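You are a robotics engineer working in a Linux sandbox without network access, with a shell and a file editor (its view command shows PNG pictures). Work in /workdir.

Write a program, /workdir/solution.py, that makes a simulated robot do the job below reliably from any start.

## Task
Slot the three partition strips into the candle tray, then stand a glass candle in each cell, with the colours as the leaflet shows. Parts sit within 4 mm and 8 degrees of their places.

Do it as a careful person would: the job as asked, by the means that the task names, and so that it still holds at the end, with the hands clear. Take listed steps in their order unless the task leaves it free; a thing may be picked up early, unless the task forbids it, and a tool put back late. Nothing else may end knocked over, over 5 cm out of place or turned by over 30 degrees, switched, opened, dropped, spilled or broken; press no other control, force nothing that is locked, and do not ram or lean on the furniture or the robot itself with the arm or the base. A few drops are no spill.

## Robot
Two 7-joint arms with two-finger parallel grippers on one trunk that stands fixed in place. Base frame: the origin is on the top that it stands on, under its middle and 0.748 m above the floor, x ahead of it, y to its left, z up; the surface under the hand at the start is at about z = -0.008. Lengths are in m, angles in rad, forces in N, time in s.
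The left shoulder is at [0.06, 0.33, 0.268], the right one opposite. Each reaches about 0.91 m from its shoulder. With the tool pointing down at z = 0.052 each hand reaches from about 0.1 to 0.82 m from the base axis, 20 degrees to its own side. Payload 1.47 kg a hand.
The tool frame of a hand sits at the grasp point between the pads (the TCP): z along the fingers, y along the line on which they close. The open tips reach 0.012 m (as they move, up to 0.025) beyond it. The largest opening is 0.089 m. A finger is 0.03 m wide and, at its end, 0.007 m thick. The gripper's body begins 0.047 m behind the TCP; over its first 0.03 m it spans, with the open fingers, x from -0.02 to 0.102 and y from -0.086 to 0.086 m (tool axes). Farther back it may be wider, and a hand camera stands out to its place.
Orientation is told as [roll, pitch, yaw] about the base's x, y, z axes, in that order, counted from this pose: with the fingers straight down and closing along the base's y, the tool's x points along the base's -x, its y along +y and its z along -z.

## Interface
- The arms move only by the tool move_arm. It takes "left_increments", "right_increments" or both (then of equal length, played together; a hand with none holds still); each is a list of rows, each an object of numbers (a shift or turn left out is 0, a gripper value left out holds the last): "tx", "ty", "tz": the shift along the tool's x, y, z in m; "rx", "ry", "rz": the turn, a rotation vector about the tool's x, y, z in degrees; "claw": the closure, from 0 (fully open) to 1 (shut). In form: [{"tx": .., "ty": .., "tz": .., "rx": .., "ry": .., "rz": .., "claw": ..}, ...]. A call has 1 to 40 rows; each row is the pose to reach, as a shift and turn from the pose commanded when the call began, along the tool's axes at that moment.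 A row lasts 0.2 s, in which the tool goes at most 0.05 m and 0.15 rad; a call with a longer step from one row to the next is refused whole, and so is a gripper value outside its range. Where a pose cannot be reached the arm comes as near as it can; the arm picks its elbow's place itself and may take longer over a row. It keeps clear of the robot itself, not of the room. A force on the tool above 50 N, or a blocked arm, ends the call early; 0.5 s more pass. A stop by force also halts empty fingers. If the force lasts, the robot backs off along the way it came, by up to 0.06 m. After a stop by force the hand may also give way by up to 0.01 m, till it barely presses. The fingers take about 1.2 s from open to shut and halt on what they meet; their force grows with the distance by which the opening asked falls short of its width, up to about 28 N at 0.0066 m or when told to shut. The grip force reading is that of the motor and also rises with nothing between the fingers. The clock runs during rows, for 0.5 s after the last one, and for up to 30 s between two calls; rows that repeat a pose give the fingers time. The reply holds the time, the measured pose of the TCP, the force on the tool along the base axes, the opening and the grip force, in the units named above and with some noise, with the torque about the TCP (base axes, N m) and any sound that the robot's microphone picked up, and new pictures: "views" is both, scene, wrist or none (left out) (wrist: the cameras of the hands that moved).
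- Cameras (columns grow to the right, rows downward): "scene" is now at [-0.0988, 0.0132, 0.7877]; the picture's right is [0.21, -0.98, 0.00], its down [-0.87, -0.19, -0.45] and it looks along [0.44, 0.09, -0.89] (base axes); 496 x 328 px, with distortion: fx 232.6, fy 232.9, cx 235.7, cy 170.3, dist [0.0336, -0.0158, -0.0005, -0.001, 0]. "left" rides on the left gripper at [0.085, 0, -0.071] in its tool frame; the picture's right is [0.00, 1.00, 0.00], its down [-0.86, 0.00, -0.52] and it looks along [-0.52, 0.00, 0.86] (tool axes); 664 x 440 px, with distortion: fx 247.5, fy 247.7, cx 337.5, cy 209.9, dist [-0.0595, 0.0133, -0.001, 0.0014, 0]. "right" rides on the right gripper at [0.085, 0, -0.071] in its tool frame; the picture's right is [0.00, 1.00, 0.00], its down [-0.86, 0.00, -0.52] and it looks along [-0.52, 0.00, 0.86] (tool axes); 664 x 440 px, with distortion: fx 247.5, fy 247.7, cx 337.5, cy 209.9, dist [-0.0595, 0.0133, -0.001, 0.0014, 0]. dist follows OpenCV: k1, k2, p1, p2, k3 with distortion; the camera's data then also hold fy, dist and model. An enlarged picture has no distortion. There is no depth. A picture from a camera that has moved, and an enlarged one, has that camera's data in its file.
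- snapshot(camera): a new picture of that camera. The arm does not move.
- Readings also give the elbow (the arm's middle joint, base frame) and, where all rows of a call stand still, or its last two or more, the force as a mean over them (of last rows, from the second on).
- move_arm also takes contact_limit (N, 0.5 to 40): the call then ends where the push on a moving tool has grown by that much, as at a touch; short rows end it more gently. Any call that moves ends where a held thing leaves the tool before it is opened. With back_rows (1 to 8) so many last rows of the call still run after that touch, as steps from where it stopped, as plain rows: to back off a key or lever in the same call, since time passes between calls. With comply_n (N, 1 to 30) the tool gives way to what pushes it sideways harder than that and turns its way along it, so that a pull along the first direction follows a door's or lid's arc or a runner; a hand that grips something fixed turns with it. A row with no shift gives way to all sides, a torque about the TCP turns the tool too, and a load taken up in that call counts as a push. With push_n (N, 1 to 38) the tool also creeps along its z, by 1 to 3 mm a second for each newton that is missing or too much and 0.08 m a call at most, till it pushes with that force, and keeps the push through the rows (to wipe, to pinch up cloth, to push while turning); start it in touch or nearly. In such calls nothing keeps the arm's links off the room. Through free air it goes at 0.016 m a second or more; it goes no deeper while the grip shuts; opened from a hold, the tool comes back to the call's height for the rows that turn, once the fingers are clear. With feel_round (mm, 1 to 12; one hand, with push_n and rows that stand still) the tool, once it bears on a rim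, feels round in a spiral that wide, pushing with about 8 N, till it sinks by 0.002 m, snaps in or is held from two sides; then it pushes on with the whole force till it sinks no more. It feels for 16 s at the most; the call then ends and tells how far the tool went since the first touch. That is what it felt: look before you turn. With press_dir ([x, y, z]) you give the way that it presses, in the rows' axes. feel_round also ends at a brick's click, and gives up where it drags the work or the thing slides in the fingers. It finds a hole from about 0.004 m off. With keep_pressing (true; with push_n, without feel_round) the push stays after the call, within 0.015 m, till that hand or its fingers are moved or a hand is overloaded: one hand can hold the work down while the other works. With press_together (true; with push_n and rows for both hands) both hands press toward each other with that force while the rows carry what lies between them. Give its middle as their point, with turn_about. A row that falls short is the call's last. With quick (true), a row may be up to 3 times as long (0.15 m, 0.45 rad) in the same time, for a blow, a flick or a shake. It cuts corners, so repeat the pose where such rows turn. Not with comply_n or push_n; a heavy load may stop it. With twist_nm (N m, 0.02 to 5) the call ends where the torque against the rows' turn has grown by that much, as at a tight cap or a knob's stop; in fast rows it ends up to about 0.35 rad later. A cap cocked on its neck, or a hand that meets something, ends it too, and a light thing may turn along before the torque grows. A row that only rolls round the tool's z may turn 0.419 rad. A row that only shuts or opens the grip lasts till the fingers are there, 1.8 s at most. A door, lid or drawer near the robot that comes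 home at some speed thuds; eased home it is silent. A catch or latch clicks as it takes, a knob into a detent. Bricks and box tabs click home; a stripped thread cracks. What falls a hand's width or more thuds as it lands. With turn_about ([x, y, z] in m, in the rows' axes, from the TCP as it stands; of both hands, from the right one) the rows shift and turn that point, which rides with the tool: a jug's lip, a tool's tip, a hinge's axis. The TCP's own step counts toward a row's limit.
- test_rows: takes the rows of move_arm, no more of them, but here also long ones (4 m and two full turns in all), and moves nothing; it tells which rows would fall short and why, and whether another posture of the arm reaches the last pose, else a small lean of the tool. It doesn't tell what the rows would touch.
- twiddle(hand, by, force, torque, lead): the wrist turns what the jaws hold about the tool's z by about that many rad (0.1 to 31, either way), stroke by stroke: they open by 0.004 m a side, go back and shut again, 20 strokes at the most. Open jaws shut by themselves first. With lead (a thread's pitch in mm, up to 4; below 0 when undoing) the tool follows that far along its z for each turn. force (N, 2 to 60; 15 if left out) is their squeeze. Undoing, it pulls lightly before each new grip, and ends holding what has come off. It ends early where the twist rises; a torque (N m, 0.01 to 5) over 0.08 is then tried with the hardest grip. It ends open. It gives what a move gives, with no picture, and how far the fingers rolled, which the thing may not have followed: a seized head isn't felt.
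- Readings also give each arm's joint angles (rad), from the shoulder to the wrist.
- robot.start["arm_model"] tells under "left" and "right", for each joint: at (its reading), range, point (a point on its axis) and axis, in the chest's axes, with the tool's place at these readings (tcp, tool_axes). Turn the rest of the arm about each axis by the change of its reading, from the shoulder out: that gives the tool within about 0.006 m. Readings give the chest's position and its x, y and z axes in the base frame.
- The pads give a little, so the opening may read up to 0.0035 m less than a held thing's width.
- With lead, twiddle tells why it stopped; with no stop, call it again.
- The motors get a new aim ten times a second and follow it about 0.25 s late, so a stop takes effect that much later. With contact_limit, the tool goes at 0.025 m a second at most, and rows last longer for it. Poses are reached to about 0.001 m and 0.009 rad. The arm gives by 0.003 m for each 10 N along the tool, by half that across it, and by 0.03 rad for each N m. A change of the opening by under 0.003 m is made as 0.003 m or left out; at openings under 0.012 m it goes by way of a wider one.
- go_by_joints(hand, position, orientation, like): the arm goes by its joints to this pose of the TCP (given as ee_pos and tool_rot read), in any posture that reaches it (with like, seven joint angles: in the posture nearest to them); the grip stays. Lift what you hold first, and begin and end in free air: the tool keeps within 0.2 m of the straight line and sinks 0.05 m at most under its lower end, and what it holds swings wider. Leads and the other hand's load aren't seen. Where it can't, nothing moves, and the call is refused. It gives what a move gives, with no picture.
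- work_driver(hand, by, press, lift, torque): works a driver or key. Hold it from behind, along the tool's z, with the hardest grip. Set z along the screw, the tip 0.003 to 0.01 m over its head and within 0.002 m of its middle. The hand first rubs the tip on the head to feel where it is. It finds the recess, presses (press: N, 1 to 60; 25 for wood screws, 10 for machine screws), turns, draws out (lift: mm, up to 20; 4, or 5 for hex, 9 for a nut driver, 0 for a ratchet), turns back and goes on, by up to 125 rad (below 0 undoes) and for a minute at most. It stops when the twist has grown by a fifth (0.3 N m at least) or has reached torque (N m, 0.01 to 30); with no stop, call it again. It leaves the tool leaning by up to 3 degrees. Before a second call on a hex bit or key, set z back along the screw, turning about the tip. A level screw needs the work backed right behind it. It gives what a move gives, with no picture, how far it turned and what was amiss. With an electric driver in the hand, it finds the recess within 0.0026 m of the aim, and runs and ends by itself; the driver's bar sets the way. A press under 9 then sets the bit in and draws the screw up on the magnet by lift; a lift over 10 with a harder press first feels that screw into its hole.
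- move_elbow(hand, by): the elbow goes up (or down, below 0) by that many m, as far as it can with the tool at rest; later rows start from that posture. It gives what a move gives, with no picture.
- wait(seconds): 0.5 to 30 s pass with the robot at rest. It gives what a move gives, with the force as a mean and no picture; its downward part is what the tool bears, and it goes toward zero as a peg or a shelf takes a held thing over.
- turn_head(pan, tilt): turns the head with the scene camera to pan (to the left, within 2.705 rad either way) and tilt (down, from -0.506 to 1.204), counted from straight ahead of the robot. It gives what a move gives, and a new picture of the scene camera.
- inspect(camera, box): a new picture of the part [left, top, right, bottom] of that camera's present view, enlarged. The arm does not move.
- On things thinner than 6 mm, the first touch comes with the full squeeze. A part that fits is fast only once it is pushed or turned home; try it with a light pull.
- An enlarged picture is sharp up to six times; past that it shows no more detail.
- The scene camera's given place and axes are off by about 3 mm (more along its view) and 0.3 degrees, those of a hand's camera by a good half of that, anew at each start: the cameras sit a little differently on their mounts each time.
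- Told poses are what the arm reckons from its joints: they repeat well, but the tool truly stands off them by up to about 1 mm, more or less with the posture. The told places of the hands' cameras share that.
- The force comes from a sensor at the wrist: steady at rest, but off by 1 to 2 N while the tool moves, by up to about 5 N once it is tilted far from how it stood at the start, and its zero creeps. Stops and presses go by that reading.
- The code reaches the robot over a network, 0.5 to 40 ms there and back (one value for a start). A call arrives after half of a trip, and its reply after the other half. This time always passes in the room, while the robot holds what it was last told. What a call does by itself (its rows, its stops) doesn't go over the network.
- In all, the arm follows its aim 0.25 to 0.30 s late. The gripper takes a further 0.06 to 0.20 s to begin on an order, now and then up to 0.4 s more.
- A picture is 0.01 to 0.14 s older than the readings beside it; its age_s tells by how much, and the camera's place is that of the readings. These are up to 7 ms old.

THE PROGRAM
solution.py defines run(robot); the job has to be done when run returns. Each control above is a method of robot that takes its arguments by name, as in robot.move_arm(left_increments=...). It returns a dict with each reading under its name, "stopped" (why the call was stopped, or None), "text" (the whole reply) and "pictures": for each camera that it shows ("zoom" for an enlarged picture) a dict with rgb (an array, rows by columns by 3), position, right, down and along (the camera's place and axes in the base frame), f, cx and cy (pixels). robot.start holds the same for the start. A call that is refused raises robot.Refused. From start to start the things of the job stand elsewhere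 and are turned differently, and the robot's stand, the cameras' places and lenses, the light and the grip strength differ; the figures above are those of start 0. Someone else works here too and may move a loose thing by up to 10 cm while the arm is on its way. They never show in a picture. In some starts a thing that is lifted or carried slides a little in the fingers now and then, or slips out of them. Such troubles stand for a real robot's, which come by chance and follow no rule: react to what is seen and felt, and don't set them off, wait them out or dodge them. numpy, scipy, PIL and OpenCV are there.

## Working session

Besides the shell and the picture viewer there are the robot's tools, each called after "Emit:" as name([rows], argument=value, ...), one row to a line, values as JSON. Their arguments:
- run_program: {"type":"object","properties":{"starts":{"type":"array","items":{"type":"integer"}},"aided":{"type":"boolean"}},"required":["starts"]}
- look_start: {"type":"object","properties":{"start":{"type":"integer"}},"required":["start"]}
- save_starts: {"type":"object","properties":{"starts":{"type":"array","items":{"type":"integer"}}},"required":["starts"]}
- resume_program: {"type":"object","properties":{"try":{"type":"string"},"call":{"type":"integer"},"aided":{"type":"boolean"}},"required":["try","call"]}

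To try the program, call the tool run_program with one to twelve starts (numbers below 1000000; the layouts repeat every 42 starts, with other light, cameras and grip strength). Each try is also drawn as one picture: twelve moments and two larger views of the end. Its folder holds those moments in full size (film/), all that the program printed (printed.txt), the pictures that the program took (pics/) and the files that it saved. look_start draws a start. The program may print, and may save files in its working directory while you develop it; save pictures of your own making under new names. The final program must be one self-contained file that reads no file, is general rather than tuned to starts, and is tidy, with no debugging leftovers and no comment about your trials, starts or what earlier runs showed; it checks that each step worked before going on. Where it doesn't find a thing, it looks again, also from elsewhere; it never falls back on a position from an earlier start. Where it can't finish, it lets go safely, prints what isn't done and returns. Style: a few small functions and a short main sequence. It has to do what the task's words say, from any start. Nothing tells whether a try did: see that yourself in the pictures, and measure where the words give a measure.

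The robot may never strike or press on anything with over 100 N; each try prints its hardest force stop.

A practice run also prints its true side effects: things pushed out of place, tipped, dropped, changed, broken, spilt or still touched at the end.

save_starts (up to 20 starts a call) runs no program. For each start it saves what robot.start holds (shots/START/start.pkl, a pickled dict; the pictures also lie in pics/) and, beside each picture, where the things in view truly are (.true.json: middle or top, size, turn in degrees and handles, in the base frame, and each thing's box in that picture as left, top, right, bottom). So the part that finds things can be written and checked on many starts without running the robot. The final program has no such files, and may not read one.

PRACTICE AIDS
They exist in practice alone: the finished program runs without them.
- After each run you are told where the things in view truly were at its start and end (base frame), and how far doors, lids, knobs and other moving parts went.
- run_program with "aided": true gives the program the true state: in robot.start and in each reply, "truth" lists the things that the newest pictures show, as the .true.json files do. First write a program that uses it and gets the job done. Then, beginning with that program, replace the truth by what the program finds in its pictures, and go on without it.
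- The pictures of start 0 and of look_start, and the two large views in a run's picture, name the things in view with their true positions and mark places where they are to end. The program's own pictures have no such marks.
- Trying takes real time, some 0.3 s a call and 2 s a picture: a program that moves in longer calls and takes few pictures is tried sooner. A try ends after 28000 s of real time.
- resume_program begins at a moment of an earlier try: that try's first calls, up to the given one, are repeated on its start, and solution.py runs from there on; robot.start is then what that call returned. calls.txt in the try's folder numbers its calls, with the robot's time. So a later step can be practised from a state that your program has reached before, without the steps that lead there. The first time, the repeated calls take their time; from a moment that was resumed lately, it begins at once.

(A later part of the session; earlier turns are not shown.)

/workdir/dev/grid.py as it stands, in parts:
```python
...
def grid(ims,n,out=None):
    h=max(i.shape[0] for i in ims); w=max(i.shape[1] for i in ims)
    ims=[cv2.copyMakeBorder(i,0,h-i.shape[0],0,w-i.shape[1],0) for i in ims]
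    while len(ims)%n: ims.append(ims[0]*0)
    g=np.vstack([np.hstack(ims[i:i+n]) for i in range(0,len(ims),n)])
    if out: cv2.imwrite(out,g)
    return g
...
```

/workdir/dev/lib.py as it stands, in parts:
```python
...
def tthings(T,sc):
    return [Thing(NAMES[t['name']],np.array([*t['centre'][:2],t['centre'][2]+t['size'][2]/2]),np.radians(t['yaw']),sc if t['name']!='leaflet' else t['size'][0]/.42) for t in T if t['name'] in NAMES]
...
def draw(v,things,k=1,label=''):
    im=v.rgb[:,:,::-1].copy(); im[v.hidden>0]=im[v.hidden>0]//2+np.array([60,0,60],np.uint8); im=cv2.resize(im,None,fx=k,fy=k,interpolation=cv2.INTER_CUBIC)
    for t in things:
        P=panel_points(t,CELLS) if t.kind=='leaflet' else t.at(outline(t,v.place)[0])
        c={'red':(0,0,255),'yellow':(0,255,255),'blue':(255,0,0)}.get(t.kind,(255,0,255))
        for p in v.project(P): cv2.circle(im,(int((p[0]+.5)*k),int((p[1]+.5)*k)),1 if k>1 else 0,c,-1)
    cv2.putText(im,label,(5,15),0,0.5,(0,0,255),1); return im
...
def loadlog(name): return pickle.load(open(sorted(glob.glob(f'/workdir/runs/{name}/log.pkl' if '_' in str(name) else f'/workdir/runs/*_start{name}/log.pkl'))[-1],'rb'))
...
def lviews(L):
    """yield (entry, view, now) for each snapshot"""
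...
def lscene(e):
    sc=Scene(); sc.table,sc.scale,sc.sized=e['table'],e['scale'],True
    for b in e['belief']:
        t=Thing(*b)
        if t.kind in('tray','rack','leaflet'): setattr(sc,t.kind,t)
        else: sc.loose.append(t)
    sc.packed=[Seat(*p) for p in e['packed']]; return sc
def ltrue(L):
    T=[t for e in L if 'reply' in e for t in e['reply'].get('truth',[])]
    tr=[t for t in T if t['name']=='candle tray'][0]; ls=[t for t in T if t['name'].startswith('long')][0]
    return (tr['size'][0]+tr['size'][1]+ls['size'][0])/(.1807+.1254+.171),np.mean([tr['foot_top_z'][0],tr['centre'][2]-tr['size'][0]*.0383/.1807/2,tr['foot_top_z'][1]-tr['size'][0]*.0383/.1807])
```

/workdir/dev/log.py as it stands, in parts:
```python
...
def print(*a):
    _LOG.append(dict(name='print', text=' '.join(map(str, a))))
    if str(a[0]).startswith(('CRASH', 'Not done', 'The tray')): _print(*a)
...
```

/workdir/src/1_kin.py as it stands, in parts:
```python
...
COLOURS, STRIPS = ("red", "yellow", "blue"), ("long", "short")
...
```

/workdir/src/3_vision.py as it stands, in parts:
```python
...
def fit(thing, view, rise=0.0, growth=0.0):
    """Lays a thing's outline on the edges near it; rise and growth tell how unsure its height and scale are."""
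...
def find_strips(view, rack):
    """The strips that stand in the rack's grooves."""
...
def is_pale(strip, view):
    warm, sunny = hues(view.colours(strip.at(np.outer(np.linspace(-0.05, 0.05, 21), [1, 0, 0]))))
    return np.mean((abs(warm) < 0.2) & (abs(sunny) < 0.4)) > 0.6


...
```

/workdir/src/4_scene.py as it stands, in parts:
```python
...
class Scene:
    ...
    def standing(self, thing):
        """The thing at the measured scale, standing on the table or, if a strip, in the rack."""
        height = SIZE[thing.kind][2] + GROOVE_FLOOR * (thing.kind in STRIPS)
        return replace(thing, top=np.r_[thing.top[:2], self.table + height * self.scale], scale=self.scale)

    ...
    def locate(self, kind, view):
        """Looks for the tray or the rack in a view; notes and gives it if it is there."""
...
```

```bash
cd /workdir && python dev/rep.py 2 3 4 5 6 7 9 10 11 12 13 14 2>&1 | grep -v "is packed" | cut -c1-150 | head -120
```

```text
== 2 calls 296 dscale -0.03% dtable 0.3
   84 1 pick/shift/line STOP stopped in row 5 (right hand): the held thing left the tool; the commanded pose is now the measured  [0.2471, 0.2984, 0.1
   84 >> Trying again: short strip at (-0.5, 0) it is not in the fingers
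   103 held short tilt 0.5 [ 0.1  0.  -7.3] 1
   105 >> caught [ 10.5  -0.5 -21.2] [-0.1 -0.4 -0.1] [-51.  16.   6.]
   107 >> caught [  9.5  -0.3 -19.1] [ 0.4 -0.2  0.2] [-30. -63.   6.]
   130 held short tilt 0.0 [ 0.1 -0.4 -3.8] 0
   134 >> caught [  0.   -0.  -19.3] [-0.5 -0.5 -0.3] [-57.  64.  10.]
   207 >> Trying again: blue candle at (1, 0.5) the blue candle is no longer where it was
   proud [-0.5, -0.6, -0.2]
== 3 calls 243 dscale -0.18% dtable 0.0
   98 >> caught [ -0.3  -0.6 -16. ] [ 0.   0.2 -2.7] [ -39. -128.  -20.]
   102 >> caught [  0.6  -0.2 -14.9] [-0.1 -0.2 -0.3] [-29.  12.   0.]
   proud [0.2, 0.2, 0.3]
== 4 calls 277 dscale 0.03% dtable 0.2
   proud [0.1, 0.1, 0.2]
== 5 calls 287 dscale -0.23% dtable 0.1
   44 >> caught [  0.5  -0.5 -33. ] [-0.2  0.1  0. ] [21. 19. 10.]
   131 4 pick/shift/line STOP stopped in row 6 (right hand): the held thing left the tool; the commanded pose is now the measured  [0.3933, -0.3179, 0
   134 >> Trying again: red candle at (-1, 0.5) it is not in the fingers
   157 >> Trying again: red candle at (-1, 0.5) the red candle is no longer where it was
   proud [0.6, 0.3, 0.3]
== 6 calls 220 dscale 0.11% dtable -0.2
   proud [0.7, 0.7, 0.7]
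== 7 calls 332 dscale 0.26% dtable -0.2
   74 held long tilt 0.7 [0.2 0.2 0.7] 1
   102 >> caught [ -3.3  -0.1 -15.8] [ 0.2 -0.3 -1.8] [-13. 172. -17.]
   225 >> Trying again: yellow candle at (0, -0.5) the left hand doesn't get to the tray
   265 pick/approach/visit REFUSED it found no way there; nothing moved
   267 pick/approach/visit REFUSED it found no way there; nothing moved
   273 pick/approach/visit REFUSED it found no way there; nothing moved
   275 pick/approach/visit REFUSED it found no way there; nothing moved
   302 >> UNSEEN blue candle at (-1, -0.5)
   proud [0.2, 0.7, 0.8]
== 9 calls 1168 dscale -0.22% dtable 1.1
   43 >> Trying again: long strip at (0, 0) no such part is seen
   64 >> Trying again: long strip at (0, 0) no such part is seen
   85 >> Trying again: long strip at (0, 0) no such part is seen
   118 held long tilt 0.0 [  0.6  -0.4 -10.1] 0
   151 >> caught [  0.2  -0.3 -18.7] [ 0.2 -0.  -0.3] [  8. -21.   0.]
   171 held short tilt 0.0 [-0.3 -0.  -3.5] 0
   216 4 pick/shift/line STOP stopped in row 8 (left hand): the held thing left the tool; the commanded pose is now the measured o [0.1977, -0.2331, 0
   219 >> Trying again: red candle at (-1, 0.5) it is not in the fingers
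   410 >> Trying again: red candle at (1, -0.5) the red candle is no longer where it was
   521 >> Trying again: red candle at (1, -0.5) the red candle is no longer where it was
   610 >> Trying again: red candle at (1, -0.5) the red candle is no longer where it was
   719 >> Trying again: red candle at (1, -0.5) the red candle is no longer where it was
   830 >> Trying again: red candle at (1, -0.5) the red candle is no longer where it was
   941 >> Trying again: red candle at (1, -0.5) the red candle is no longer where it was
   1052 >> Trying again: red candle at (1, -0.5) the red candle is no longer where it was
   1163 >> Trying again: red candle at (1, -0.5) the red candle is no longer where it was
   1168 >> Not done: red candle at (1, -0.5)
   proud [-0.4, -0.4, -0.6]
== 10 calls 196 dscale 0.15% dtable 0.0
   45 >> Trying again: long strip at (0, 0) no such part is seen
   66 >> Trying again: long strip at (0, 0) no such part is seen
   87 >> Trying again: long strip at (0, 0) no such part is seen
   108 >> Trying again: long strip at (0, 0) no such part is seen
   129 >> Trying again: long strip at (0, 0) no such part is seen
   150 >> Trying again: long strip at (0, 0) no such part is seen
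   171 >> Trying again: long strip at (0, 0) no such part is seen
   192 >> Trying again: long strip at (0, 0) no such part is seen
   196 >> Not done: long strip at (0, 0), short strip at (-0.5, 0), short strip at (0.5, 0), yellow candle at (0, 0.5), red candle at (-1, 0.5), blue 
   proud []
== 11 calls 365 dscale -0.07% dtable -0.7
   45 >> Trying again: long strip at (0, 0) no such part is seen
   66 >> Trying again: long strip at (0, 0) no such part is seen
   87 >> Trying again: long strip at (0, 0) no such part is seen
   108 >> Trying again: long strip at (0, 0) no such part is seen
   129 >> Trying again: long strip at (0, 0) no such part is seen
   proud [0.7, 1.2, 1.1]
== 12 calls 136 dscale -0.19% dtable -0.2
   55 >> Trying again: long strip at (0, 0) no such part is seen
   66 >> Trying again: long strip at (0, 0) no such part is seen
   77 >> Trying again: long strip at (0, 0) no such part is seen
   88 >> Trying again: long strip at (0, 0) no such part is seen
   99 >> Trying again: long strip at (0, 0) no such part is seen
   110 >> Trying again: long strip at (0, 0) no such part is seen
   121 >> Trying again: long strip at (0, 0) no such part is seen
   132 >> Trying again: long strip at (0, 0) no such part is seen
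   136 >> Not done: long strip at (0, 0), short strip at (-0.5, 0), short strip at (0.5, 0), yellow candle at (0, 0.5), red candle at (-1, 0.5), blue 
   proud []
== 13 calls 195 dscale -0.22% dtable 1.0
   44 >> Trying again: long strip at (0, 0) no such part is seen
   65 >> Trying again: long strip at (0, 0) no such part is seen
   86 >> Trying again: long strip at (0, 0) no such part is seen
   107 >> Trying again: long strip at (0, 0) no such part is seen
   128 >> Trying again: long strip at (0, 0) no such part is seen
   149 >> Trying again: long strip at (0, 0) no such part is seen
   170 >> Trying again: long strip at (0, 0) no such part is seen
   191 >> Trying again: long strip at (0, 0) no such part is seen
   195 >> Not done: long strip at (0, 0), short strip at (-0.5, 0), short strip at (0.5, 0), yellow candle at (0, 0.5), red candle at (-1, 0.5), blue 
   proud []
== 14 calls 164 dscale -0.09% dtable -1.0
   54 >> Trying again: long strip at (0, 0) no such part is seen
   57 >> Trying again: long strip at (0, 0) no such part is seen
   95 held short tilt 0.0 [-0.3  0.4  2.3] 0
   105 >> Trying again: short strip at (0.5, 0) no hand reaches both it and its seat
   117 2 pick/line STOP stopped in row 2 (right hand): the force on the tool changed by as much as was asked; the commanded  [0.1962, 0.2315, 0.0877]
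   117 >> Trying again: short strip at (0.5, 0) the fingers met something on the way down
   117 >> Trying again: short strip at (0.5, 0) no hand reaches both it and its seat
   131 2 pick/line STOP stopped in row 2 (right hand): the force on the tool changed by as much as was asked; the commanded  [0.1959, 0.2319, 0.0878]
   131 >> Trying again: short strip at (0.5, 0) the fingers met something on the way down
   131 >> Trying again: short strip at (0.5, 0) no hand reaches both it and its seat
   145 2 pick/line STOP stopped in row 2 (right hand): the force on the tool changed by as much as was asked; the commanded  [0.1964, 0.2316, 0.0878]
   145 >> Trying again: short strip at (0.5, 0) the fingers met something on the way down
   145 >> Trying again: short strip at (0.5, 0) no hand reaches both it and its seat
   159 2 pick/line STOP stopped in row 2 (right hand): the force on the tool changed by as much as was asked; the commanded  [0.1956, 0.2317, 0.0877]
   159 >> Trying again: short strip at (0.5, 0) the fingers met something on the way down
   164 >> Not done: short strip at (0.5, 0), yellow candle at (0, 0.5), red candle at (-1, 0.5), blue candle at (1, 0.5), yellow candle at (0, -0.5), 
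   proud [1.1, 1.0]
```

```bash
cd /workdir && cat > dev/t10.py <<'E'
exec(open('dev/lib.py').read())
ims=[]
for s in sys.argv[1:]:
    L=loadlog(s); sc,table=ltrue(L)
    for e,v,now in lviews(L):
        if e['stack']==['find_parts','look']:
            S=lscene(e); k=S.rack; R=S.locate('rack',v); TT=tthings(e['reply']['truth'],sc)
            F=find_strips(v,R) if R else []
            print(s,e['n'],k.top,R and '%.2f'%fit(R,v).score,[f.kind for f in F],[(t.kind,round(float((q:=fit(S.standing(t),v)).score),2),bool(q.pinned),bool(is_pale(q.thing,v))) for t in TT if t.kind in STRIPS])
            ims.append(draw(v,[R or k]+F,1,s)); break
grid(ims[:6],3,'view/a.png')
E
python dev/t10.py 9 10 11 12 13 14
```

```text
9 43 [0.29 0.32 0.02] None [] [('long', 0.33, True, True), ('short', 0.22, True, True), ('short', 0.18, True, True)]
10 45 [0.24 0.39 0.02] None [] [('long', 0.37, True, True), ('short', 0.22, True, True), ('short', 0.23, True, True)]
11 45 [0.29 0.37 0.02] None [] [('long', 0.38, True, True), ('short', 0.29, True, True), ('short', 0.32, True, True)]
12 55 [0.17 0.21 0.02] None [] [('long', 0.22, True, True), ('short', 0.07, True, True), ('short', 0.19, True, True)]
13 44 [0.25 0.35 0.02] None [] [('long', 0.37, True, True), ('short', 0.24, True, True), ('short', 0.27, True, True)]
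14 54 [0.24 0.23 0.02] 0.37 ['short', 'short'] [('long', 0.14, True, True), ('short', 0.29, True, True), ('short', 0.33, True, True)]
```

View /workdir/view/a.png

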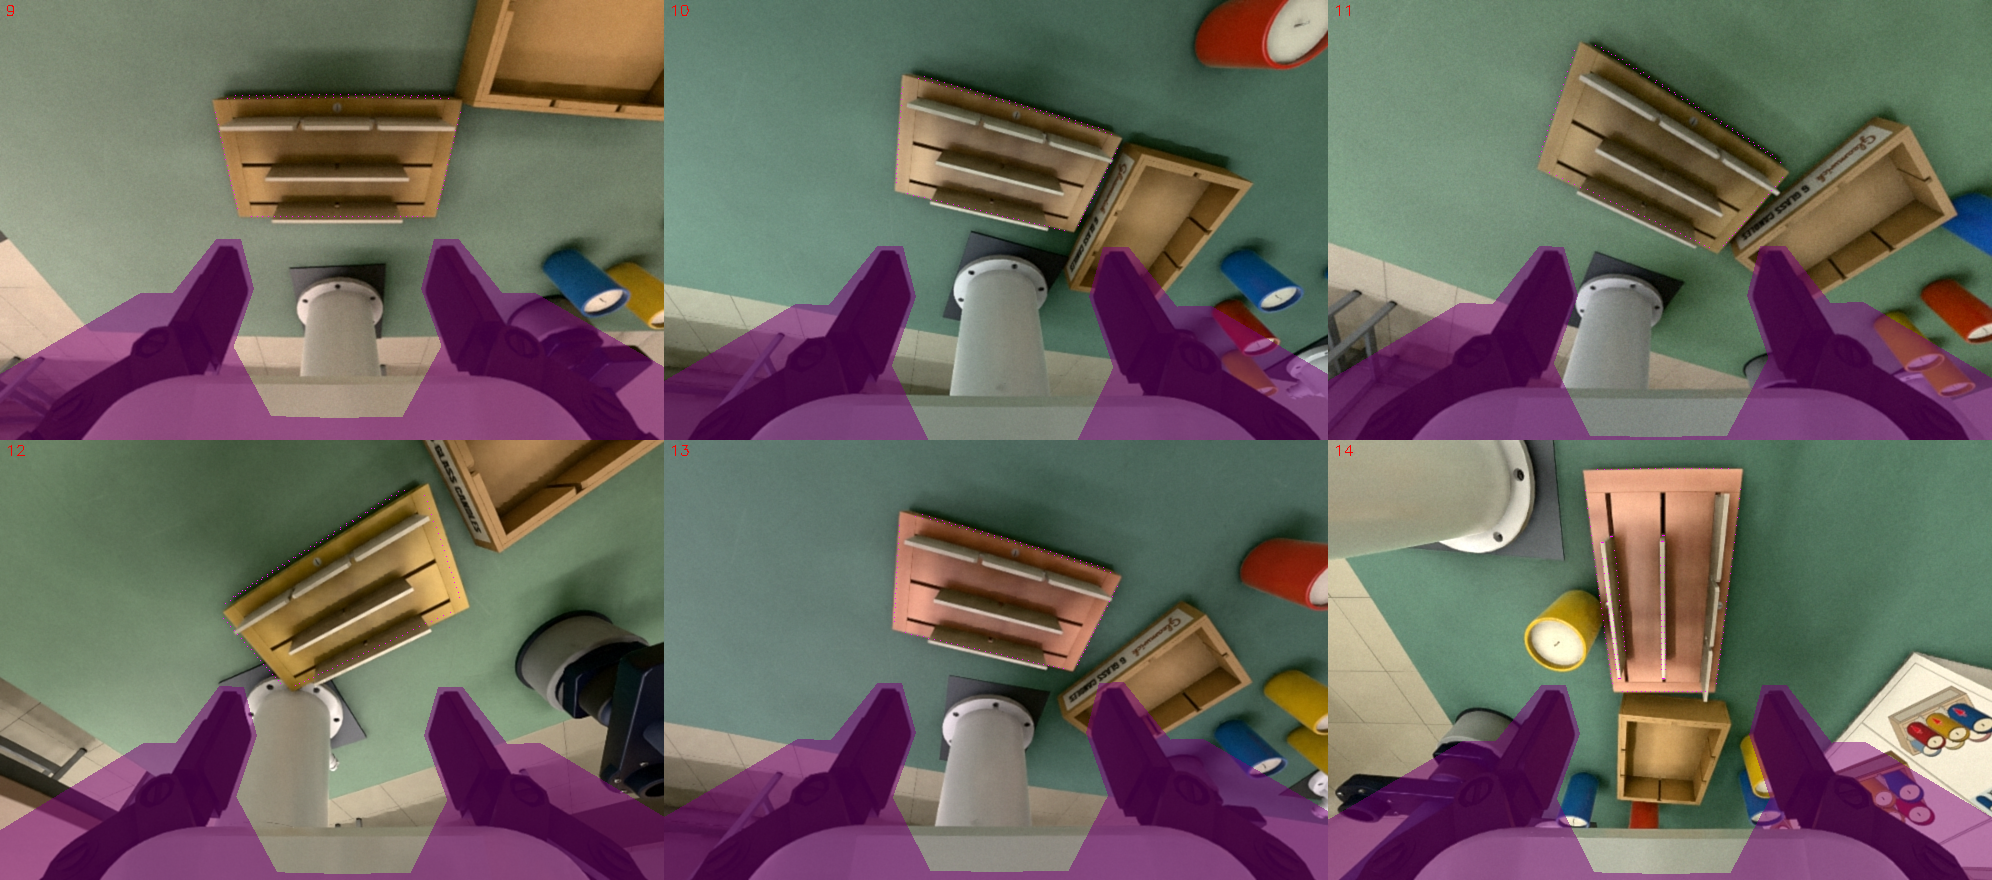

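```bash
cd /workdir && ls && cat mk.sh && wc -l src/*.py && cat src/1_kin.py src/2_things.py src/3_vision.py
```

```text
dev
mk.sh
pics
runs
shots
solution.py
src
start0
view
#!/bin/bash
cd /workdir; cat src/*.py > solution.py; for f in "$@"; do cat dev/$f.py >> solution.py; done; python -c "import ast;ast.parse(open('solution.py').read())"; wc -l solution.py
  176 src/1_kin.py
   77 src/2_things.py
  289 src/3_vision.py
   98 src/4_scene.py
  105 src/5_plan.py
   70 src/6_motion.py
  112 src/7_worker.py
  198 src/8_job.py
 1125 total
"""Packs the candle tray: the long strip, the two short ones, then six candles."""
from copy import copy
from dataclasses import dataclass, replace
from itertools import permutations, product

import cv2
import numpy as np
from scipy import ndimage, optimize
from scipy.spatial.transform import Rotation

# Shapes at scale 1, in m. The true scale is measured.
COLOURS, STRIPS = ("red", "yellow", "blue"), ("long", "short")
SIZE = {"tray": (0.1807, 0.1254, 0.0383), "rack": (0.203, 0.113, 0.020), "leaflet": (0.42, 0.193, 0.265),
        "long": (0.171, 0.003, 0.0462), "short": (0.1157, 0.003, 0.0462),
        **{colour: (0.0482, 0.0482, 0.0683) for colour in COLOURS}}
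NAMES = {"tray": "tray", **{kind: kind + " strip" for kind in STRIPS}, **{kind: kind + " candle" for kind in COLOURS}}
WALL, FLOOR, PITCH = 0.0089, 0.004, 0.0555
GROOVE_PITCH, GROOVE_FLOOR = 0.0403, 0.006
WAX_RADIUS, WAX_DEPTH = 0.0213, 0.005
PANEL_MIDDLE, PANEL_PITCH, LEAFLET_LEAN = (0.1257, -0.0646, -0.204), 0.04185, np.radians(60)
CELLS = np.array([(0, 0.5), (-1, 0.5), (1, 0.5), (0, -0.5), (-1, -0.5), (1, -0.5)])

# Mixes of red, green and blue in which each thing's top stands out.
TINT = {"tray": (2, -1, 0), "rack": (2, -1, -0.5), "long": (0, 0, 1), "short": (0, 0, 1),
        "red": (1.5, -1.3, 0), "yellow": (1, 0.2, -1), "blue": (-1.3, 0, 1.5)}

# The robot's build.
SIDE = {"left": 1.0, "right": -1.0}
UPPER_ARM = np.array([0.0525, 0, 0.293])
FOREARM = np.array([-0.0775, 0, 0.3425])
WRIST = np.array([-0.076, 0, 0.2468])
JOINT_MIN = np.array([-3.054, -2.024, -3.054, -0.052, -3.054, -1.658, -3.054])
JOINT_MAX = np.array([3.054, 2.059, 3.054, 3.159, 3.054, 3.106, 3.054])
PARKED = np.array([2.0, 0.0, -2.6, 1.8, 0.0, 1.34, 0.0])
FINGER_EDGES = 0.001 * np.array([
    [(-14.3, 44.5, -23), (-14.3, 44.5, 7)], [(-11, 44.5, 10.5), (11, 44.5, 10.6)],
    [(15, 47, 10.6), (15, 50.5, 10.6)], [(15, 52.2, 9), (15, 52.25, -4)],
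    [(7.8, 58.5, -4), (7.8, 58.6, -24)], [(6.2, 68, -35.53), (6.2, 76, -43.68)]])
DOWN = np.diag([-1.0, 1.0, -1.0])
UP = np.array([0.0, 0.0, 1.0])
OPEN, FINGER_TIP = 0.089, 0.024

# How the work is gone about.
APPROACH_GAP, RELEASE_GAP, HOVER, STRIP_BITE = 0.022, 0.005, 0.11, 0.015
VIEWPOINTS = ((0.27, 0.02, 90), (0.33, 0.40, 90), (0.20, 0.62, 90), (0.24, 0.14, 0), (0.40, 0.20, 150))


class Setback(Exception):
    """A step did not work; the program looks again and retries."""


# ---------------------------------------------------------------- kinematics

def rz(angle):
    c, s, o = np.cos(angle), np.sin(angle), np.zeros(np.shape(angle))
    return np.stack([c, -s, o, s, c, o, o, o, o + 1], -1).reshape(o.shape + (3, 3))


def ry(angle):
    c, s, o = np.cos(angle), np.sin(angle), np.zeros(np.shape(angle))
    return np.stack([c, o, s, o, o + 1, o, -s, o, c], -1).reshape(o.shape + (3, 3))


def wrap(angle, period=2 * np.pi):
    return (angle + period / 2) % period - period / 2


def norm(vectors):
    return np.linalg.norm(vectors, axis=-1)


def level(heading):
    """Axes of a tool that points down, its camera's side toward the heading."""
    return rz(heading + np.pi) @ DOWN


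def other(hand):
    return "left" if hand == "right" else "right"


def shoulder(hand):
    return np.array([0.06, 0.33 * SIDE[hand], 0.268])


def link_frames(hand, q):
    """Origin and axes of links 2 to 6 and of the tool, for one or many postures."""
    turn = -SIDE[hand]
    r2 = rz(turn * q[..., 0]) @ ry(q[..., 1])
    r3 = r2 @ rz(turn * q[..., 2])
    r4 = r3 @ ry(q[..., 3])
    r5 = r4 @ rz(turn * q[..., 4])
    r6 = r5 @ ry(q[..., 5])
    elbow = shoulder(hand) + r3 @ UPPER_ARM
    wrist = elbow + r4 @ FOREARM
    tool = wrist + r6 @ WRIST, r6 @ rz(turn * q[..., 6] + np.pi)
    base = np.broadcast_to(shoulder(hand), elbow.shape)
    return [(base, r2), (base, r3), (elbow, r4), (wrist, r5), (wrist, r6), tool]


def postures(hand, tcp, axes):
    """Elbow-up joint angles that reach a tool pose, sampled over the last joint."""
    turn, q7 = -SIDE[hand], np.linspace(-2.9, 2.9, 59)
    r6 = axes @ rz(-turn * q7 - np.pi)
    back = (shoulder(hand) - tcp) @ r6 + WRIST
    a, b = norm(UPPER_ARM), norm(FOREARM)
    bend = np.arctan2(UPPER_ARM[0], UPPER_ARM[2]) - np.arctan2(FOREARM[0], FOREARM[2])
    found = []
    with np.errstate(invalid="ignore"):
        q4 = np.arccos((norm(back) ** 2 - a * a - b * b) / (2 * a * b)) + bend
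        back4 = -FOREARM - ry(-q4) @ UPPER_ARM
        for elbow, lean in product((1, -1), (1, -1)):
            q6 = elbow * np.arccos(back4[:, 2] / norm(back[:, ::2])) - np.arctan2(back[:, 0], back[:, 2])
            back5 = np.einsum("nij,nj->ni", ry(q6), back)
            q5 = np.arctan2(0, back4[:, 0]) - np.arctan2(back5[:, 1], back5[:, 0])
            r3 = r6 @ ry(-q6) @ rz(-q5) @ ry(-q4)
            q1 = np.arctan2(lean * r3[:, 1, 2], lean * r3[:, 0, 2])
            q3 = np.arctan2(lean * r3[:, 2, 1], -lean * r3[:, 2, 0])
            q2 = lean * np.arccos(r3[:, 2, 2])
            found.append(np.c_[turn * q1, q2, turn * q3, q4, wrap(turn * q5), wrap(q6), q7])
    q = np.vstack(found)
    q = q[((q > JOINT_MIN + 0.04) & (q < JOINT_MAX - 0.04)).all(1)]
    return q[(abs(q[:, 1]) < 1.5) & (abs(q[:, 2]) < 1.6) & (abs(q[:, 4]) < 1.8) & (q[:, 3] > 0.7)]


def beads(*corners):
    """Spheres (x, y, z, radius) strung along a polyline."""
    corners = np.array(corners, float)
    return np.vstack([np.linspace(a, b, int(norm((b - a)[:3]) / a[3]) + 1, endpoint=False)
                      for a, b in zip(corners, corners[1:])] + [corners[-1:]])


LINK_SHAPES = [
    beads((0, 0.075, 0, 0.05), (0, 0.075, 0.13, 0.05)),
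    beads((0, 0, 0.17, 0.05), (0.0525, 0, 0.293, 0.052)),
    beads((0, -0.07, 0, 0.05), (-0.0775, -0.06, 0.1, 0.046), (-0.0775, 0, 0.12, 0.046), (-0.0775, 0, 0.24, 0.042)),
    beads((0, -0.06, -0.07, 0.03), (0, -0.05, 0, 0.04)),
    beads((0, 0, 0, 0.04), (-0.076, 0, -0.01, 0.04), (-0.076, 0, 0.1, 0.04)),
]


def hand_shape(opening):
    """Spheres round the gripper, its camera and its knuckles, in the tool's axes."""
    half = np.vstack([beads((0, 0.02, -0.12, 0.038), (0, 0.02, -0.085, 0.038)),
                      beads((0.05, 0.008, -0.085, 0.024), (0.083, 0.008, -0.083, 0.024)),
                      beads((0, 0.048 + opening / 4, -0.06, 0.017), (0, opening / 2 + 0.006, -0.026, 0.015))])
    return np.vstack([half, half * [1, -1, 1, 1]])


def arm_spheres(hand, q, tool_shape):
    """Centres (posture, sphere, xyz) and radii of the spheres that cover an arm."""
    shapes = [s * [1, -SIDE[hand], 1, 1] for s in LINK_SHAPES] + [tool_shape]
    centres = [origin[:, None] + s[:, :3] @ axes.transpose(0, 2, 1)
               for s, (origin, axes) in zip(shapes, link_frames(hand, q))]
    return np.concatenate(centres, 1), np.concatenate(shapes)[:, 3]


def rod_distance(points, a, b):
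    a, way = np.array(a), np.subtract(b, a)
    return norm(points - a - np.clip((points - a) @ way / (way @ way), 0, 1)[..., None] * way)


def box_distance(points, top, yaw, size):
    beyond = abs((points - top + UP * size[2] / 2) @ rz(yaw)) - np.array(size) / 2
    return norm(np.maximum(beyond, 0)) + np.minimum(beyond.max(-1), 0)


def body_gap(hand, centres, radii):
    """Least gap of each posture to the head's mast, the parked arm and its own column."""
    own, far = shoulder(hand), shoulder(other(hand))
    gap = np.min([rod_distance(centres, (0, 0, 0), (0, 0, 0.035)) - 0.05,
                  box_distance(centres, np.array([-0.02, 0, 0.1]), 0.0, (0.17, 0.055, 0.06)),
                  rod_distance(centres, (0, 0, 0.09), (-0.165, 0, 0.79)) - 0.024,
                  rod_distance(centres, far * [1, 1, 0], far + 0.32 * UP) - 0.07], 0) - radii
    skip = len(LINK_SHAPES[0])
    column = rod_distance(centres[:, skip:], own * [1, 1, 0], own) - 0.05 - radii[skip:]
    return np.minimum(gap.min(1), column.min(1))


# -------------------------------------------------------------------- things

@dataclass(eq=False)
class Thing:
    """Something that stands upright, placed by the middle of its top. A candle's kind is its colour."""
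    kind: str
    top: np.ndarray
    yaw: float = 0.0
    scale: float = 1.0

    @property
    def size(self):
        return np.array(SIZE[self.kind]) * self.scale

    @property
    def width(self):
        return self.size[1]

    def at(self, local):
        """Base-frame place of points given in the thing's own frame at scale 1."""
        return self.top + self.scale * np.asarray(local) @ rz(self.yaw).T

    def apart(self, thing):
        return norm((self.top - thing.top)[:2])

    def corners(self, share=1.0):
        """Points that span the thing, or a share of it from the top down."""
        length, width, height = SIZE[self.kind]
        ring = circle(width / 2) if self.kind in COLOURS else rectangle(length, width)[:, 0]
        return self.at(np.vstack([ring, ring - UP * height * share]))

    def distance(self, points):
        if self.kind in COLOURS:
            away = points - self.top
            beyond = np.stack([norm(away[..., :2]) - self.width / 2, away[..., 2]], -1)
            return norm(np.maximum(beyond, 0)) + np.minimum(beyond.max(-1), 0)
        gap = box_distance(points, self.top, self.yaw, self.size)
        if self.kind == "leaflet":
            facing = rz(self.yaw) @ [0, -np.sin(LEAFLET_LEAN), np.cos(LEAFLET_LEAN)]
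            gap = np.maximum(gap, (points - self.at(PANEL_MIDDLE)) @ facing)
        return gap


def circle(radius, count=36):
    return rz(np.arange(count) * 2 * np.pi / count)[..., 0] * radius


def rectangle(length, width):
    """Its four sides as pairs of ends, clockwise from above."""
    corners = np.array([(1, 1, 0), (1, -1, 0), (-1, -1, 0), (-1, 1, 0)]) * [length / 2, width / 2, 0]
    return np.stack([corners, np.roll(corners, -1, 0)], 1)


def panel_points(leaflet, cells):
    """Points of the leaflet's view from above, given in cell pitches from its middle."""
    spans = PANEL_PITCH * np.array([(1, 0, 0), (0, np.cos(LEAFLET_LEAN), np.sin(LEAFLET_LEAN))])
    return leaflet.at(PANEL_MIDDLE + cells @ spans)


@dataclass(frozen=True)
class Seat:
    """Where a part stands in the tray or the rack, counted in pitches from the middle."""
    kind: str
    holder: str
    x: float
    y: float
    turn: float = 0.0

    def __str__(self):
        return f"{NAMES[self.kind]} at ({self.x:g}, {self.y:g})"

    def place(self, holder):
        pitch, floor = (PITCH, FLOOR) if self.holder == "tray" else (GROOVE_PITCH, GROOVE_FLOOR)
        top = holder.at([self.x * pitch, self.y * pitch, floor + SIZE[self.kind][2] - SIZE[self.holder][2]])
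        return Thing(self.kind, top, holder.yaw + self.turn, holder.scale)


# -------------------------------------------------------------------- vision

class View:
    """A picture with its camera. The fix is how that sits off its told place: a shift and a turn."""

    def __init__(self, picture, fix=(0.0,) * 6):
        told = np.array([picture[axis] for axis in ("right", "down", "along")]).T
        self.rgb = picture["rgb"]
        self.place = picture["position"] + told @ fix[:3]
        self.axes = told @ Rotation.from_rotvec(fix[3:]).as_matrix()
        self.lens = np.array([(picture["f"], 0, picture["cx"]),
                              (0, picture.get("fy", picture["f"]), picture["cy"]), (0, 0, 1)])
        self.dist = np.array(picture.get("dist", np.zeros(5)), float)
        self.hidden = np.zeros(self.rgb.shape[:2], np.uint8)

    def project(self, points):
        x, y, z = np.moveaxis((points - self.place) @ self.axes, -1, 0)
        z = np.maximum(z, 0.4 * np.hypot(x, y))
        x, y, (k1, k2, p1, p2, k3) = x / z, y / z, self.dist
        r2 = x * x + y * y
        gain = 1 + r2 * (k1 + r2 * (k2 + r2 * k3)) + 2 * (p1 * y + p2 * x)
        return np.stack([x * gain + p2 * r2, y * gain + p1 * r2], -1) @ self.lens[:2, :2] + self.lens[:2, 2]

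    def at_height(self, pixel, z):
        """The point at a height that a pixel shows, or a far one where it looks above that."""
        ray = self.axes @ [*cv2.undistortPoints(np.array([[pixel]], float), self.lens, self.dist)[0, 0], 1]
        return self.place + ray * (z - self.place[2]) / min(ray[2], -0.01)

    def without(self, bodies):
        """The same view with what these convex bodies cover left out."""
        view = copy(self)
        view.hidden = self.hidden.copy()
        for body in bodies:
            cv2.fillConvexPoly(view.hidden, cv2.convexHull(self.project(body).round().astype(np.int32)), 1)
        return view

    def shade(self, kind):
        """A grey picture in which such a thing's top is bright; nan where it is hidden."""
        return np.where(self.hidden, np.nan, self.rgb @ np.array(TINT[kind], np.float32))

    def colours(self, points):
        pixels = self.project(points)
        return np.stack([sample(self.rgb[..., band], pixels) for band in range(3)], -1)


def sample(image, pixels):
    """The image at these pixels; nan outside it."""
    return ndimage.map_coordinates(image, np.moveaxis(pixels[..., ::-1], -1, 0), np.float32, order=1, cval=np.nan)


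def dots(sides, spacing):
    """Points along some sides, and each one's direction."""
    shares = [np.linspace(0, 1, int(norm(b - a) / spacing) + 9)[2:-2, None] for a, b in sides]
    return (np.vstack([a + share * (b - a) for (a, b), share in zip(sides, shares)]),
            np.vstack([(b - a) / norm(b - a) + 0 * share for (a, b), share in zip(sides, shares)]))


def outline(thing, eye):
    """Points and directions of a thing's top edges and of the foot of sides that face the eye, bright on the right."""
    length, width, height = SIZE[thing.kind]
    if thing.kind in COLOURS:
        return np.vstack([circle(width / 2), circle(WAX_RADIUS)]), np.cross(np.vstack([circle(1), -circle(1)]), UP)
    if thing.kind in STRIPS:
        height -= SIZE["rack"][2] - GROOVE_FLOOR
    eye, outer = (eye - thing.top) @ rz(thing.yaw) / thing.scale, rectangle(length, width)
    feet = [(a - UP * height, b - UP * height) for a, b in outer if np.cross(UP, b - a) @ (eye - a) > 0.008 * norm(b - a)]
    telling = {"tray": rectangle(length - 2 * WALL, width - 2 * WALL)[:, ::-1], "rack": []}.get(thing.kind, outer[::2])
    return dots([*outer, *feet, *telling, *telling], 0.008)


def find_edges(view, image, points, ways, reach):
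    """The pixel of the best bright-to-dark step near each point (or nan), its direction and if it is in view."""
    at = view.project(points)
    along = view.project(points + 0.001 * ways) - at
    across = along[:, ::-1] * [1, -1] / (norm(along)[:, None] + 1e-12)
    steps = np.arange(-reach - 1.5, reach + 1.6, 0.5)
    profile = np.mean([sample(image, (at + aside * along)[:, None] + steps[:, None] * across[:, None])
                       for aside in (-1, 0, 1)], 0)
    fall = -ndimage.gaussian_filter1d(profile, 2, order=1, mode="nearest", truncate=2)
    best = 3 + np.nan_to_num(fall * np.exp(-0.5 * (steps / reach) ** 2))[:, 3:-3].argmax(1)
    for _ in range(2):
        best += np.nan_to_num([fall[np.arange(len(at)), best + i] for i in (-1, 0, 1)]).argmax(0) - 1
    before, peak, after = (fall[np.arange(len(at)), best + i] for i in (-1, 0, 1))
    good = (peak > 1.2) & (peak >= before) & (peak > after)
    shift = steps[best] + 0.25 * (after - before) / np.where(good, 2 * peak - before - after, np.nan)
    return at + shift[:, None] * across, across, np.isfinite(profile).all(1)


def align(model, images, slack, reaches):
    """Parameters that lay a model's outlines on the images' edges, and which points match and are in view.

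    The model gives a view, points and directions for each image; slack is how far each parameter may be off.
    """
    guess = np.zeros(len(slack) + 1)

    def misses(x):
        pixels = np.vstack([view.project(points) for view, points, _ in model(x[:-1] * slack)])
        return np.nan_to_num(((pixels - edges) * across).sum(1) + 0.25 * x[-1], nan=100)

    for reach in reaches:
        edges, across, in_view = map(np.concatenate, zip(*[
            find_edges(view, image, *lines, reach) for (view, *lines), image in zip(model(guess[:-1] * slack), images)]))
        miss, step = misses(guess), 0 * guess
        slopes = np.array([misses(guess + nudge) - miss for nudge in np.eye(len(guess)) / 100]) * 100
        for spread in (reach, reach / 2, reach / 4, reach / 5, reach / 5):
            weighted = slopes / (1 + ((miss + step @ slopes) / spread) ** 2)
            step = -np.linalg.solve(weighted @ slopes.T + 0.3 * np.eye(len(guess)), weighted @ miss + 0.3 * guess)
        guess = guess + step
    return guess[:-1] * slack, abs(misses(guess)) < 0.7, in_view


@dataclass
class Sighting:
    """A thing as a view shows it. It agrees with the view if the score is above 0."""
    thing: Thing
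    score: float
    pinned: bool

    def __bool__(self):
        return bool(self.pinned and self.score > 0.03)


def fit(thing, view, rise=0.0, growth=0.0):
    """Lays a thing's outline on the edges near it; rise and growth tell how unsure its height and scale are."""
    points, ways = outline(thing, view.place)

    def moved(x):
        return Thing(thing.kind, thing.top + x[:3], thing.yaw + x[3], thing.scale + x[4])

    slack = np.array([0.004, 0.004, rise, 0.0 if thing.kind in COLOURS else 0.04, growth])
    x, matched, in_view = align(lambda x: [(view, moved(x).at(points), ways @ rz(moved(x).yaw).T)],
                                [view.shade(thing.kind)], slack, (5, 4, 3, 2))
    return Sighting(moved(x), matched.mean() - 0.6 * in_view.mean(),
                    np.linalg.eigvalsh(ways[matched, :2].T @ ways[matched, :2])[0] > 2.5)


def track(thing, view, rise=0.001, growth=0.0):
    """The best fit of a thing that may be some millimetres off its place."""
    best = fit(thing, view, rise, growth)
    for shift in circle(0.005, 6) if best.score < 0.25 else []:
        trial = fit(replace(thing, top=thing.top + shift), view, rise, growth)
        if trial.score > best.score + 0.015:
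            best = trial
    return best


def camera_fix(shots):
    """How a hand's camera sits off its told place, from pictures of the open fingers and their tool poses."""
    points, ways = dots(np.vstack([FINGER_EDGES, FINGER_EDGES[:, ::-1] * [1, -1, 1]])[:, ::-1], 0.006)
    return align(lambda fix: [(View(picture, fix), tcp + points @ axes.T, ways @ axes.T) for picture, tcp, axes in shots],
                 [picture["rgb"].mean(2) for picture, _, _ in shots],
                 np.array([0.0015, 0.0015, 0.003, 0.003, 0.003, 0.003]), (14, 8, 4, 2))[0]


def search(view, kind, z, scales):
    """The likeliest places for the tray or the rack in a view, given the height of its top."""
    cell, half = 0.004, 32
    ground = np.stack(np.broadcast_arrays(np.arange(-0.4, 0.8, cell), np.arange(-0.9, 0.9, cell)[:, None], z), -1)
    flat = np.log(sample(view.shade(kind), view.project(ground)).clip(0) + 20)
    slope = np.nan_to_num(np.dstack([cv2.Sobel(flat, -1, 1, 0), cv2.Sobel(flat, -1, 0, 1)]))
    slope /= norm(slope)[..., None] + 0.6
    found = []
    for scale, yaw in product(scales, np.arange(48) * np.pi / 48):
        points, ways = np.array(outline(Thing(kind, 0 * UP), UP)) @ rz(yaw).T
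        columns, rows = (scale * points[:, :2] / cell + half).round().astype(int).T
        pattern = np.zeros((2 * half + 1, 2 * half + 1, 2), np.float32)
        np.add.at(pattern, (rows, columns), np.cross(ways, UP)[:, :2])
        _, score, _, (column, row) = cv2.minMaxLoc(cv2.matchTemplate(slope, pattern, cv2.TM_CCORR))
        found.append((score, Thing(kind, ground[row + half, column + half], yaw, scale)))
    return [thing for _, thing in sorted(found, key=lambda entry: -entry[0])[:6]]


def pale_discs(view):
    """Column, row and area of the pale ellipses in a view."""
    pale = cv2.resize(cv2.GaussianBlur(view.rgb, (0, 0), 0.6).min(2), None, fx=2, fy=2, interpolation=cv2.INTER_CUBIC)
    discs = []
    for shade in range(40, 250, 10):
        for contour in cv2.findContours((pale > shade).astype(np.uint8), cv2.RETR_LIST, cv2.CHAIN_APPROX_NONE)[0]:
            area = -cv2.contourArea(contour, True)
            if area > 80:
                middle, (short, long), _ = cv2.fitEllipse(contour)
                middle = np.array(middle) / 2 - 0.25
                if (short > 0.3 * long and abs(np.pi * short * long / 4 / area - 1) < 0.025
                        and all(norm(middle - disc[:2]) > short / 4 for disc in discs)):
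                    discs.append(np.array([*middle, area / 4]))
    return np.array(discs).reshape(-1, 3)


def hues(rgb, white=np.ones(3)):
    """How much redder than green, and how much greener than blue, some colours are beside a white."""
    logs = np.log(rgb + 8) - np.log(white + 8)
    return logs[..., 0] - logs[..., 1], logs[..., 1] - logs[..., 2]


def colour_of(view, glass, wax):
    """The colour that points on a glass agree on, if they do."""
    warm, sunny = hues(view.colours(glass), np.median(view.colours(wax), axis=0))
    votes = np.mean([(warm > 0.3) & (warm > 0.4 * sunny), (sunny > 0.55) & (abs(warm) < 0.25 * sunny),
                     (warm < -0.2) & (sunny < -0.15)], 1)
    return COLOURS[votes.argmax()] if votes.max() > max(0.25, 0.7 * votes.sum()) else None


def is_wooden(thing, view):
    length, width, _ = SIZE[thing.kind]
    rim = thing.at(dots(rectangle(length - WALL, width - WALL), 0.01)[0])
    warm, sunny = hues(view.colours(rim[sample(view.hidden, view.project(rim)) == 0]))
    return np.sum((warm > 0) & (warm + sunny > 0.25)) > 0.7 * len(warm)


def glass_colour(candle, view):
    ring = circle(WAX_RADIUS + 0.0015)
    flank = ring[ring @ (view.place - candle.top) > 0.001] * 1.06 - 0.005 * UP
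    return colour_of(view, candle.top + candle.scale * np.vstack([ring, flank]), candle.top + ring / 2)


def find_candles(view, discs, table, scale):
    """The upright candles whose wax is among these discs."""
    candles = []
    for disc in discs:
        wax = view.at_height(disc[:2], table + (SIZE["red"][2] - WAX_DEPTH / 2) * scale)
        due = cv2.contourArea(view.project(wax + circle(WAX_RADIUS * scale)).astype(np.float32))
        candle = Thing("red", wax + UP * scale * WAX_DEPTH / 2, 0.0, scale)
        if 0.55 * due < disc[2] < 1.7 * due and (colour := glass_colour(candle, view)):
            candles.append(replace(candle, kind=colour))
    return candles


def find_strips(view, rack):
    """The strips that stand in the rack's grooves."""
    strips = []
    for groove in (-1, 0, 1):
        seats = [Seat("long", "rack", 0, groove)] + [Seat("short", "rack", x, groove) for x in np.linspace(-0.7, 0.7, 13)]
        best = max((fit(seat.place(rack), view) for seat in seats), key=lambda seen: seen.score)
        if best and best.score > 0.15 and is_pale(best.thing, view):
            strips.append(best.thing)
    return strips


def is_pale(strip, view):
    warm, sunny = hues(view.colours(strip.at(np.outer(np.linspace(-0.05, 0.05, 21), [1, 0, 0]))))
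    return np.mean((abs(warm) < 0.2) & (abs(sunny) < 0.4)) > 0.6


def confirm(part, view):
    """The part as a close view shows it, or None if it isn't there."""
    seen = track(part, view)
    looks_right = is_pale(seen.thing, view) if part.kind in STRIPS else glass_colour(seen.thing, view) == part.kind
    return seen.thing if seen and looks_right else None


def find_leaflet(view, discs, table):
    """The leaflet, placed by the six discs of its view from above, or None."""
    for first in discs:
        near = discs[np.argsort(norm(discs[:, :2] - first[:2]))[1:6], :2]
        for right, below in permutations(near - first[:2], 2):
            cell = right[0] * below[1] - right[1] * below[0]
            gaps = norm((first[:2] + (CELLS - CELLS[0]) @ [right, -below])[:, None] - discs[:, :2])
            if not (1.3 < cell / first[2] < 4.5 and gaps.min(1).max() < 0.3 * np.sqrt(cell)):
                continue
            pixels = discs[gaps.argmin(1), :2]
            flat = np.array([view.at_height(pixel, table + 0.06) for pixel in pixels])
            yaw = np.arctan2(*(CELLS[:, 0] @ flat)[1::-1])

            def placed(x):
                return Thing("leaflet", np.array([x[0], x[1], table + x[3] * SIZE["leaflet"][2]]), x[2], x[3])

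            best = optimize.least_squares(lambda x: (view.project(panel_points(placed(x), CELLS)) - pixels).ravel(),
                                          [*(flat.mean(0) - rz(yaw) @ PANEL_MIDDLE)[:2], yaw, 1.0], max_nfev=20)
            if best.fun.std() < 0.04 * np.sqrt(cell) and 0.8 < best.x[3] < 1.25:
                return placed(best.x)
    return None


def read_colours(view, leaflet):
    """The colour of the ring round each of the leaflet's six discs."""
    ring = circle((WAX_RADIUS + 0.0014) / PITCH)[:, :2]
    return [colour_of(view, panel_points(leaflet, cell + ring), panel_points(leaflet, cell + ring / 2)) for cell in CELLS]


def hand_bodies(tcp, axes, opening):
    """Convex bodies round the fingers, their knuckles and the gripper's body."""
    tip, inner = 0.025 - 0.0125 * (opening / OPEN) ** 3, opening / 2 - 0.001
    finger = [(x, inner + y, tip - z) for x in (-0.016, 0.016) for y, z in ((0, 0), (0.011, 0), (0.015, 0.04), (0, 0.04))]
    knuckle = [(x, y, z) for x in (-0.02, 0.02)
               for y, z in ((inner, tip - 0.034), (inner + 0.022, tip - 0.034), (0.07 + inner / 2, -0.06), (0, -0.07))]
    body = [(0.02, y, z) for y in (0, 0.06) for z in (-0.054, -0.09)]
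    return [tcp + np.array(shape) * [1, side, 1] @ axes.T for shape in (finger, knuckle, body) for side in (1, -1)]
```

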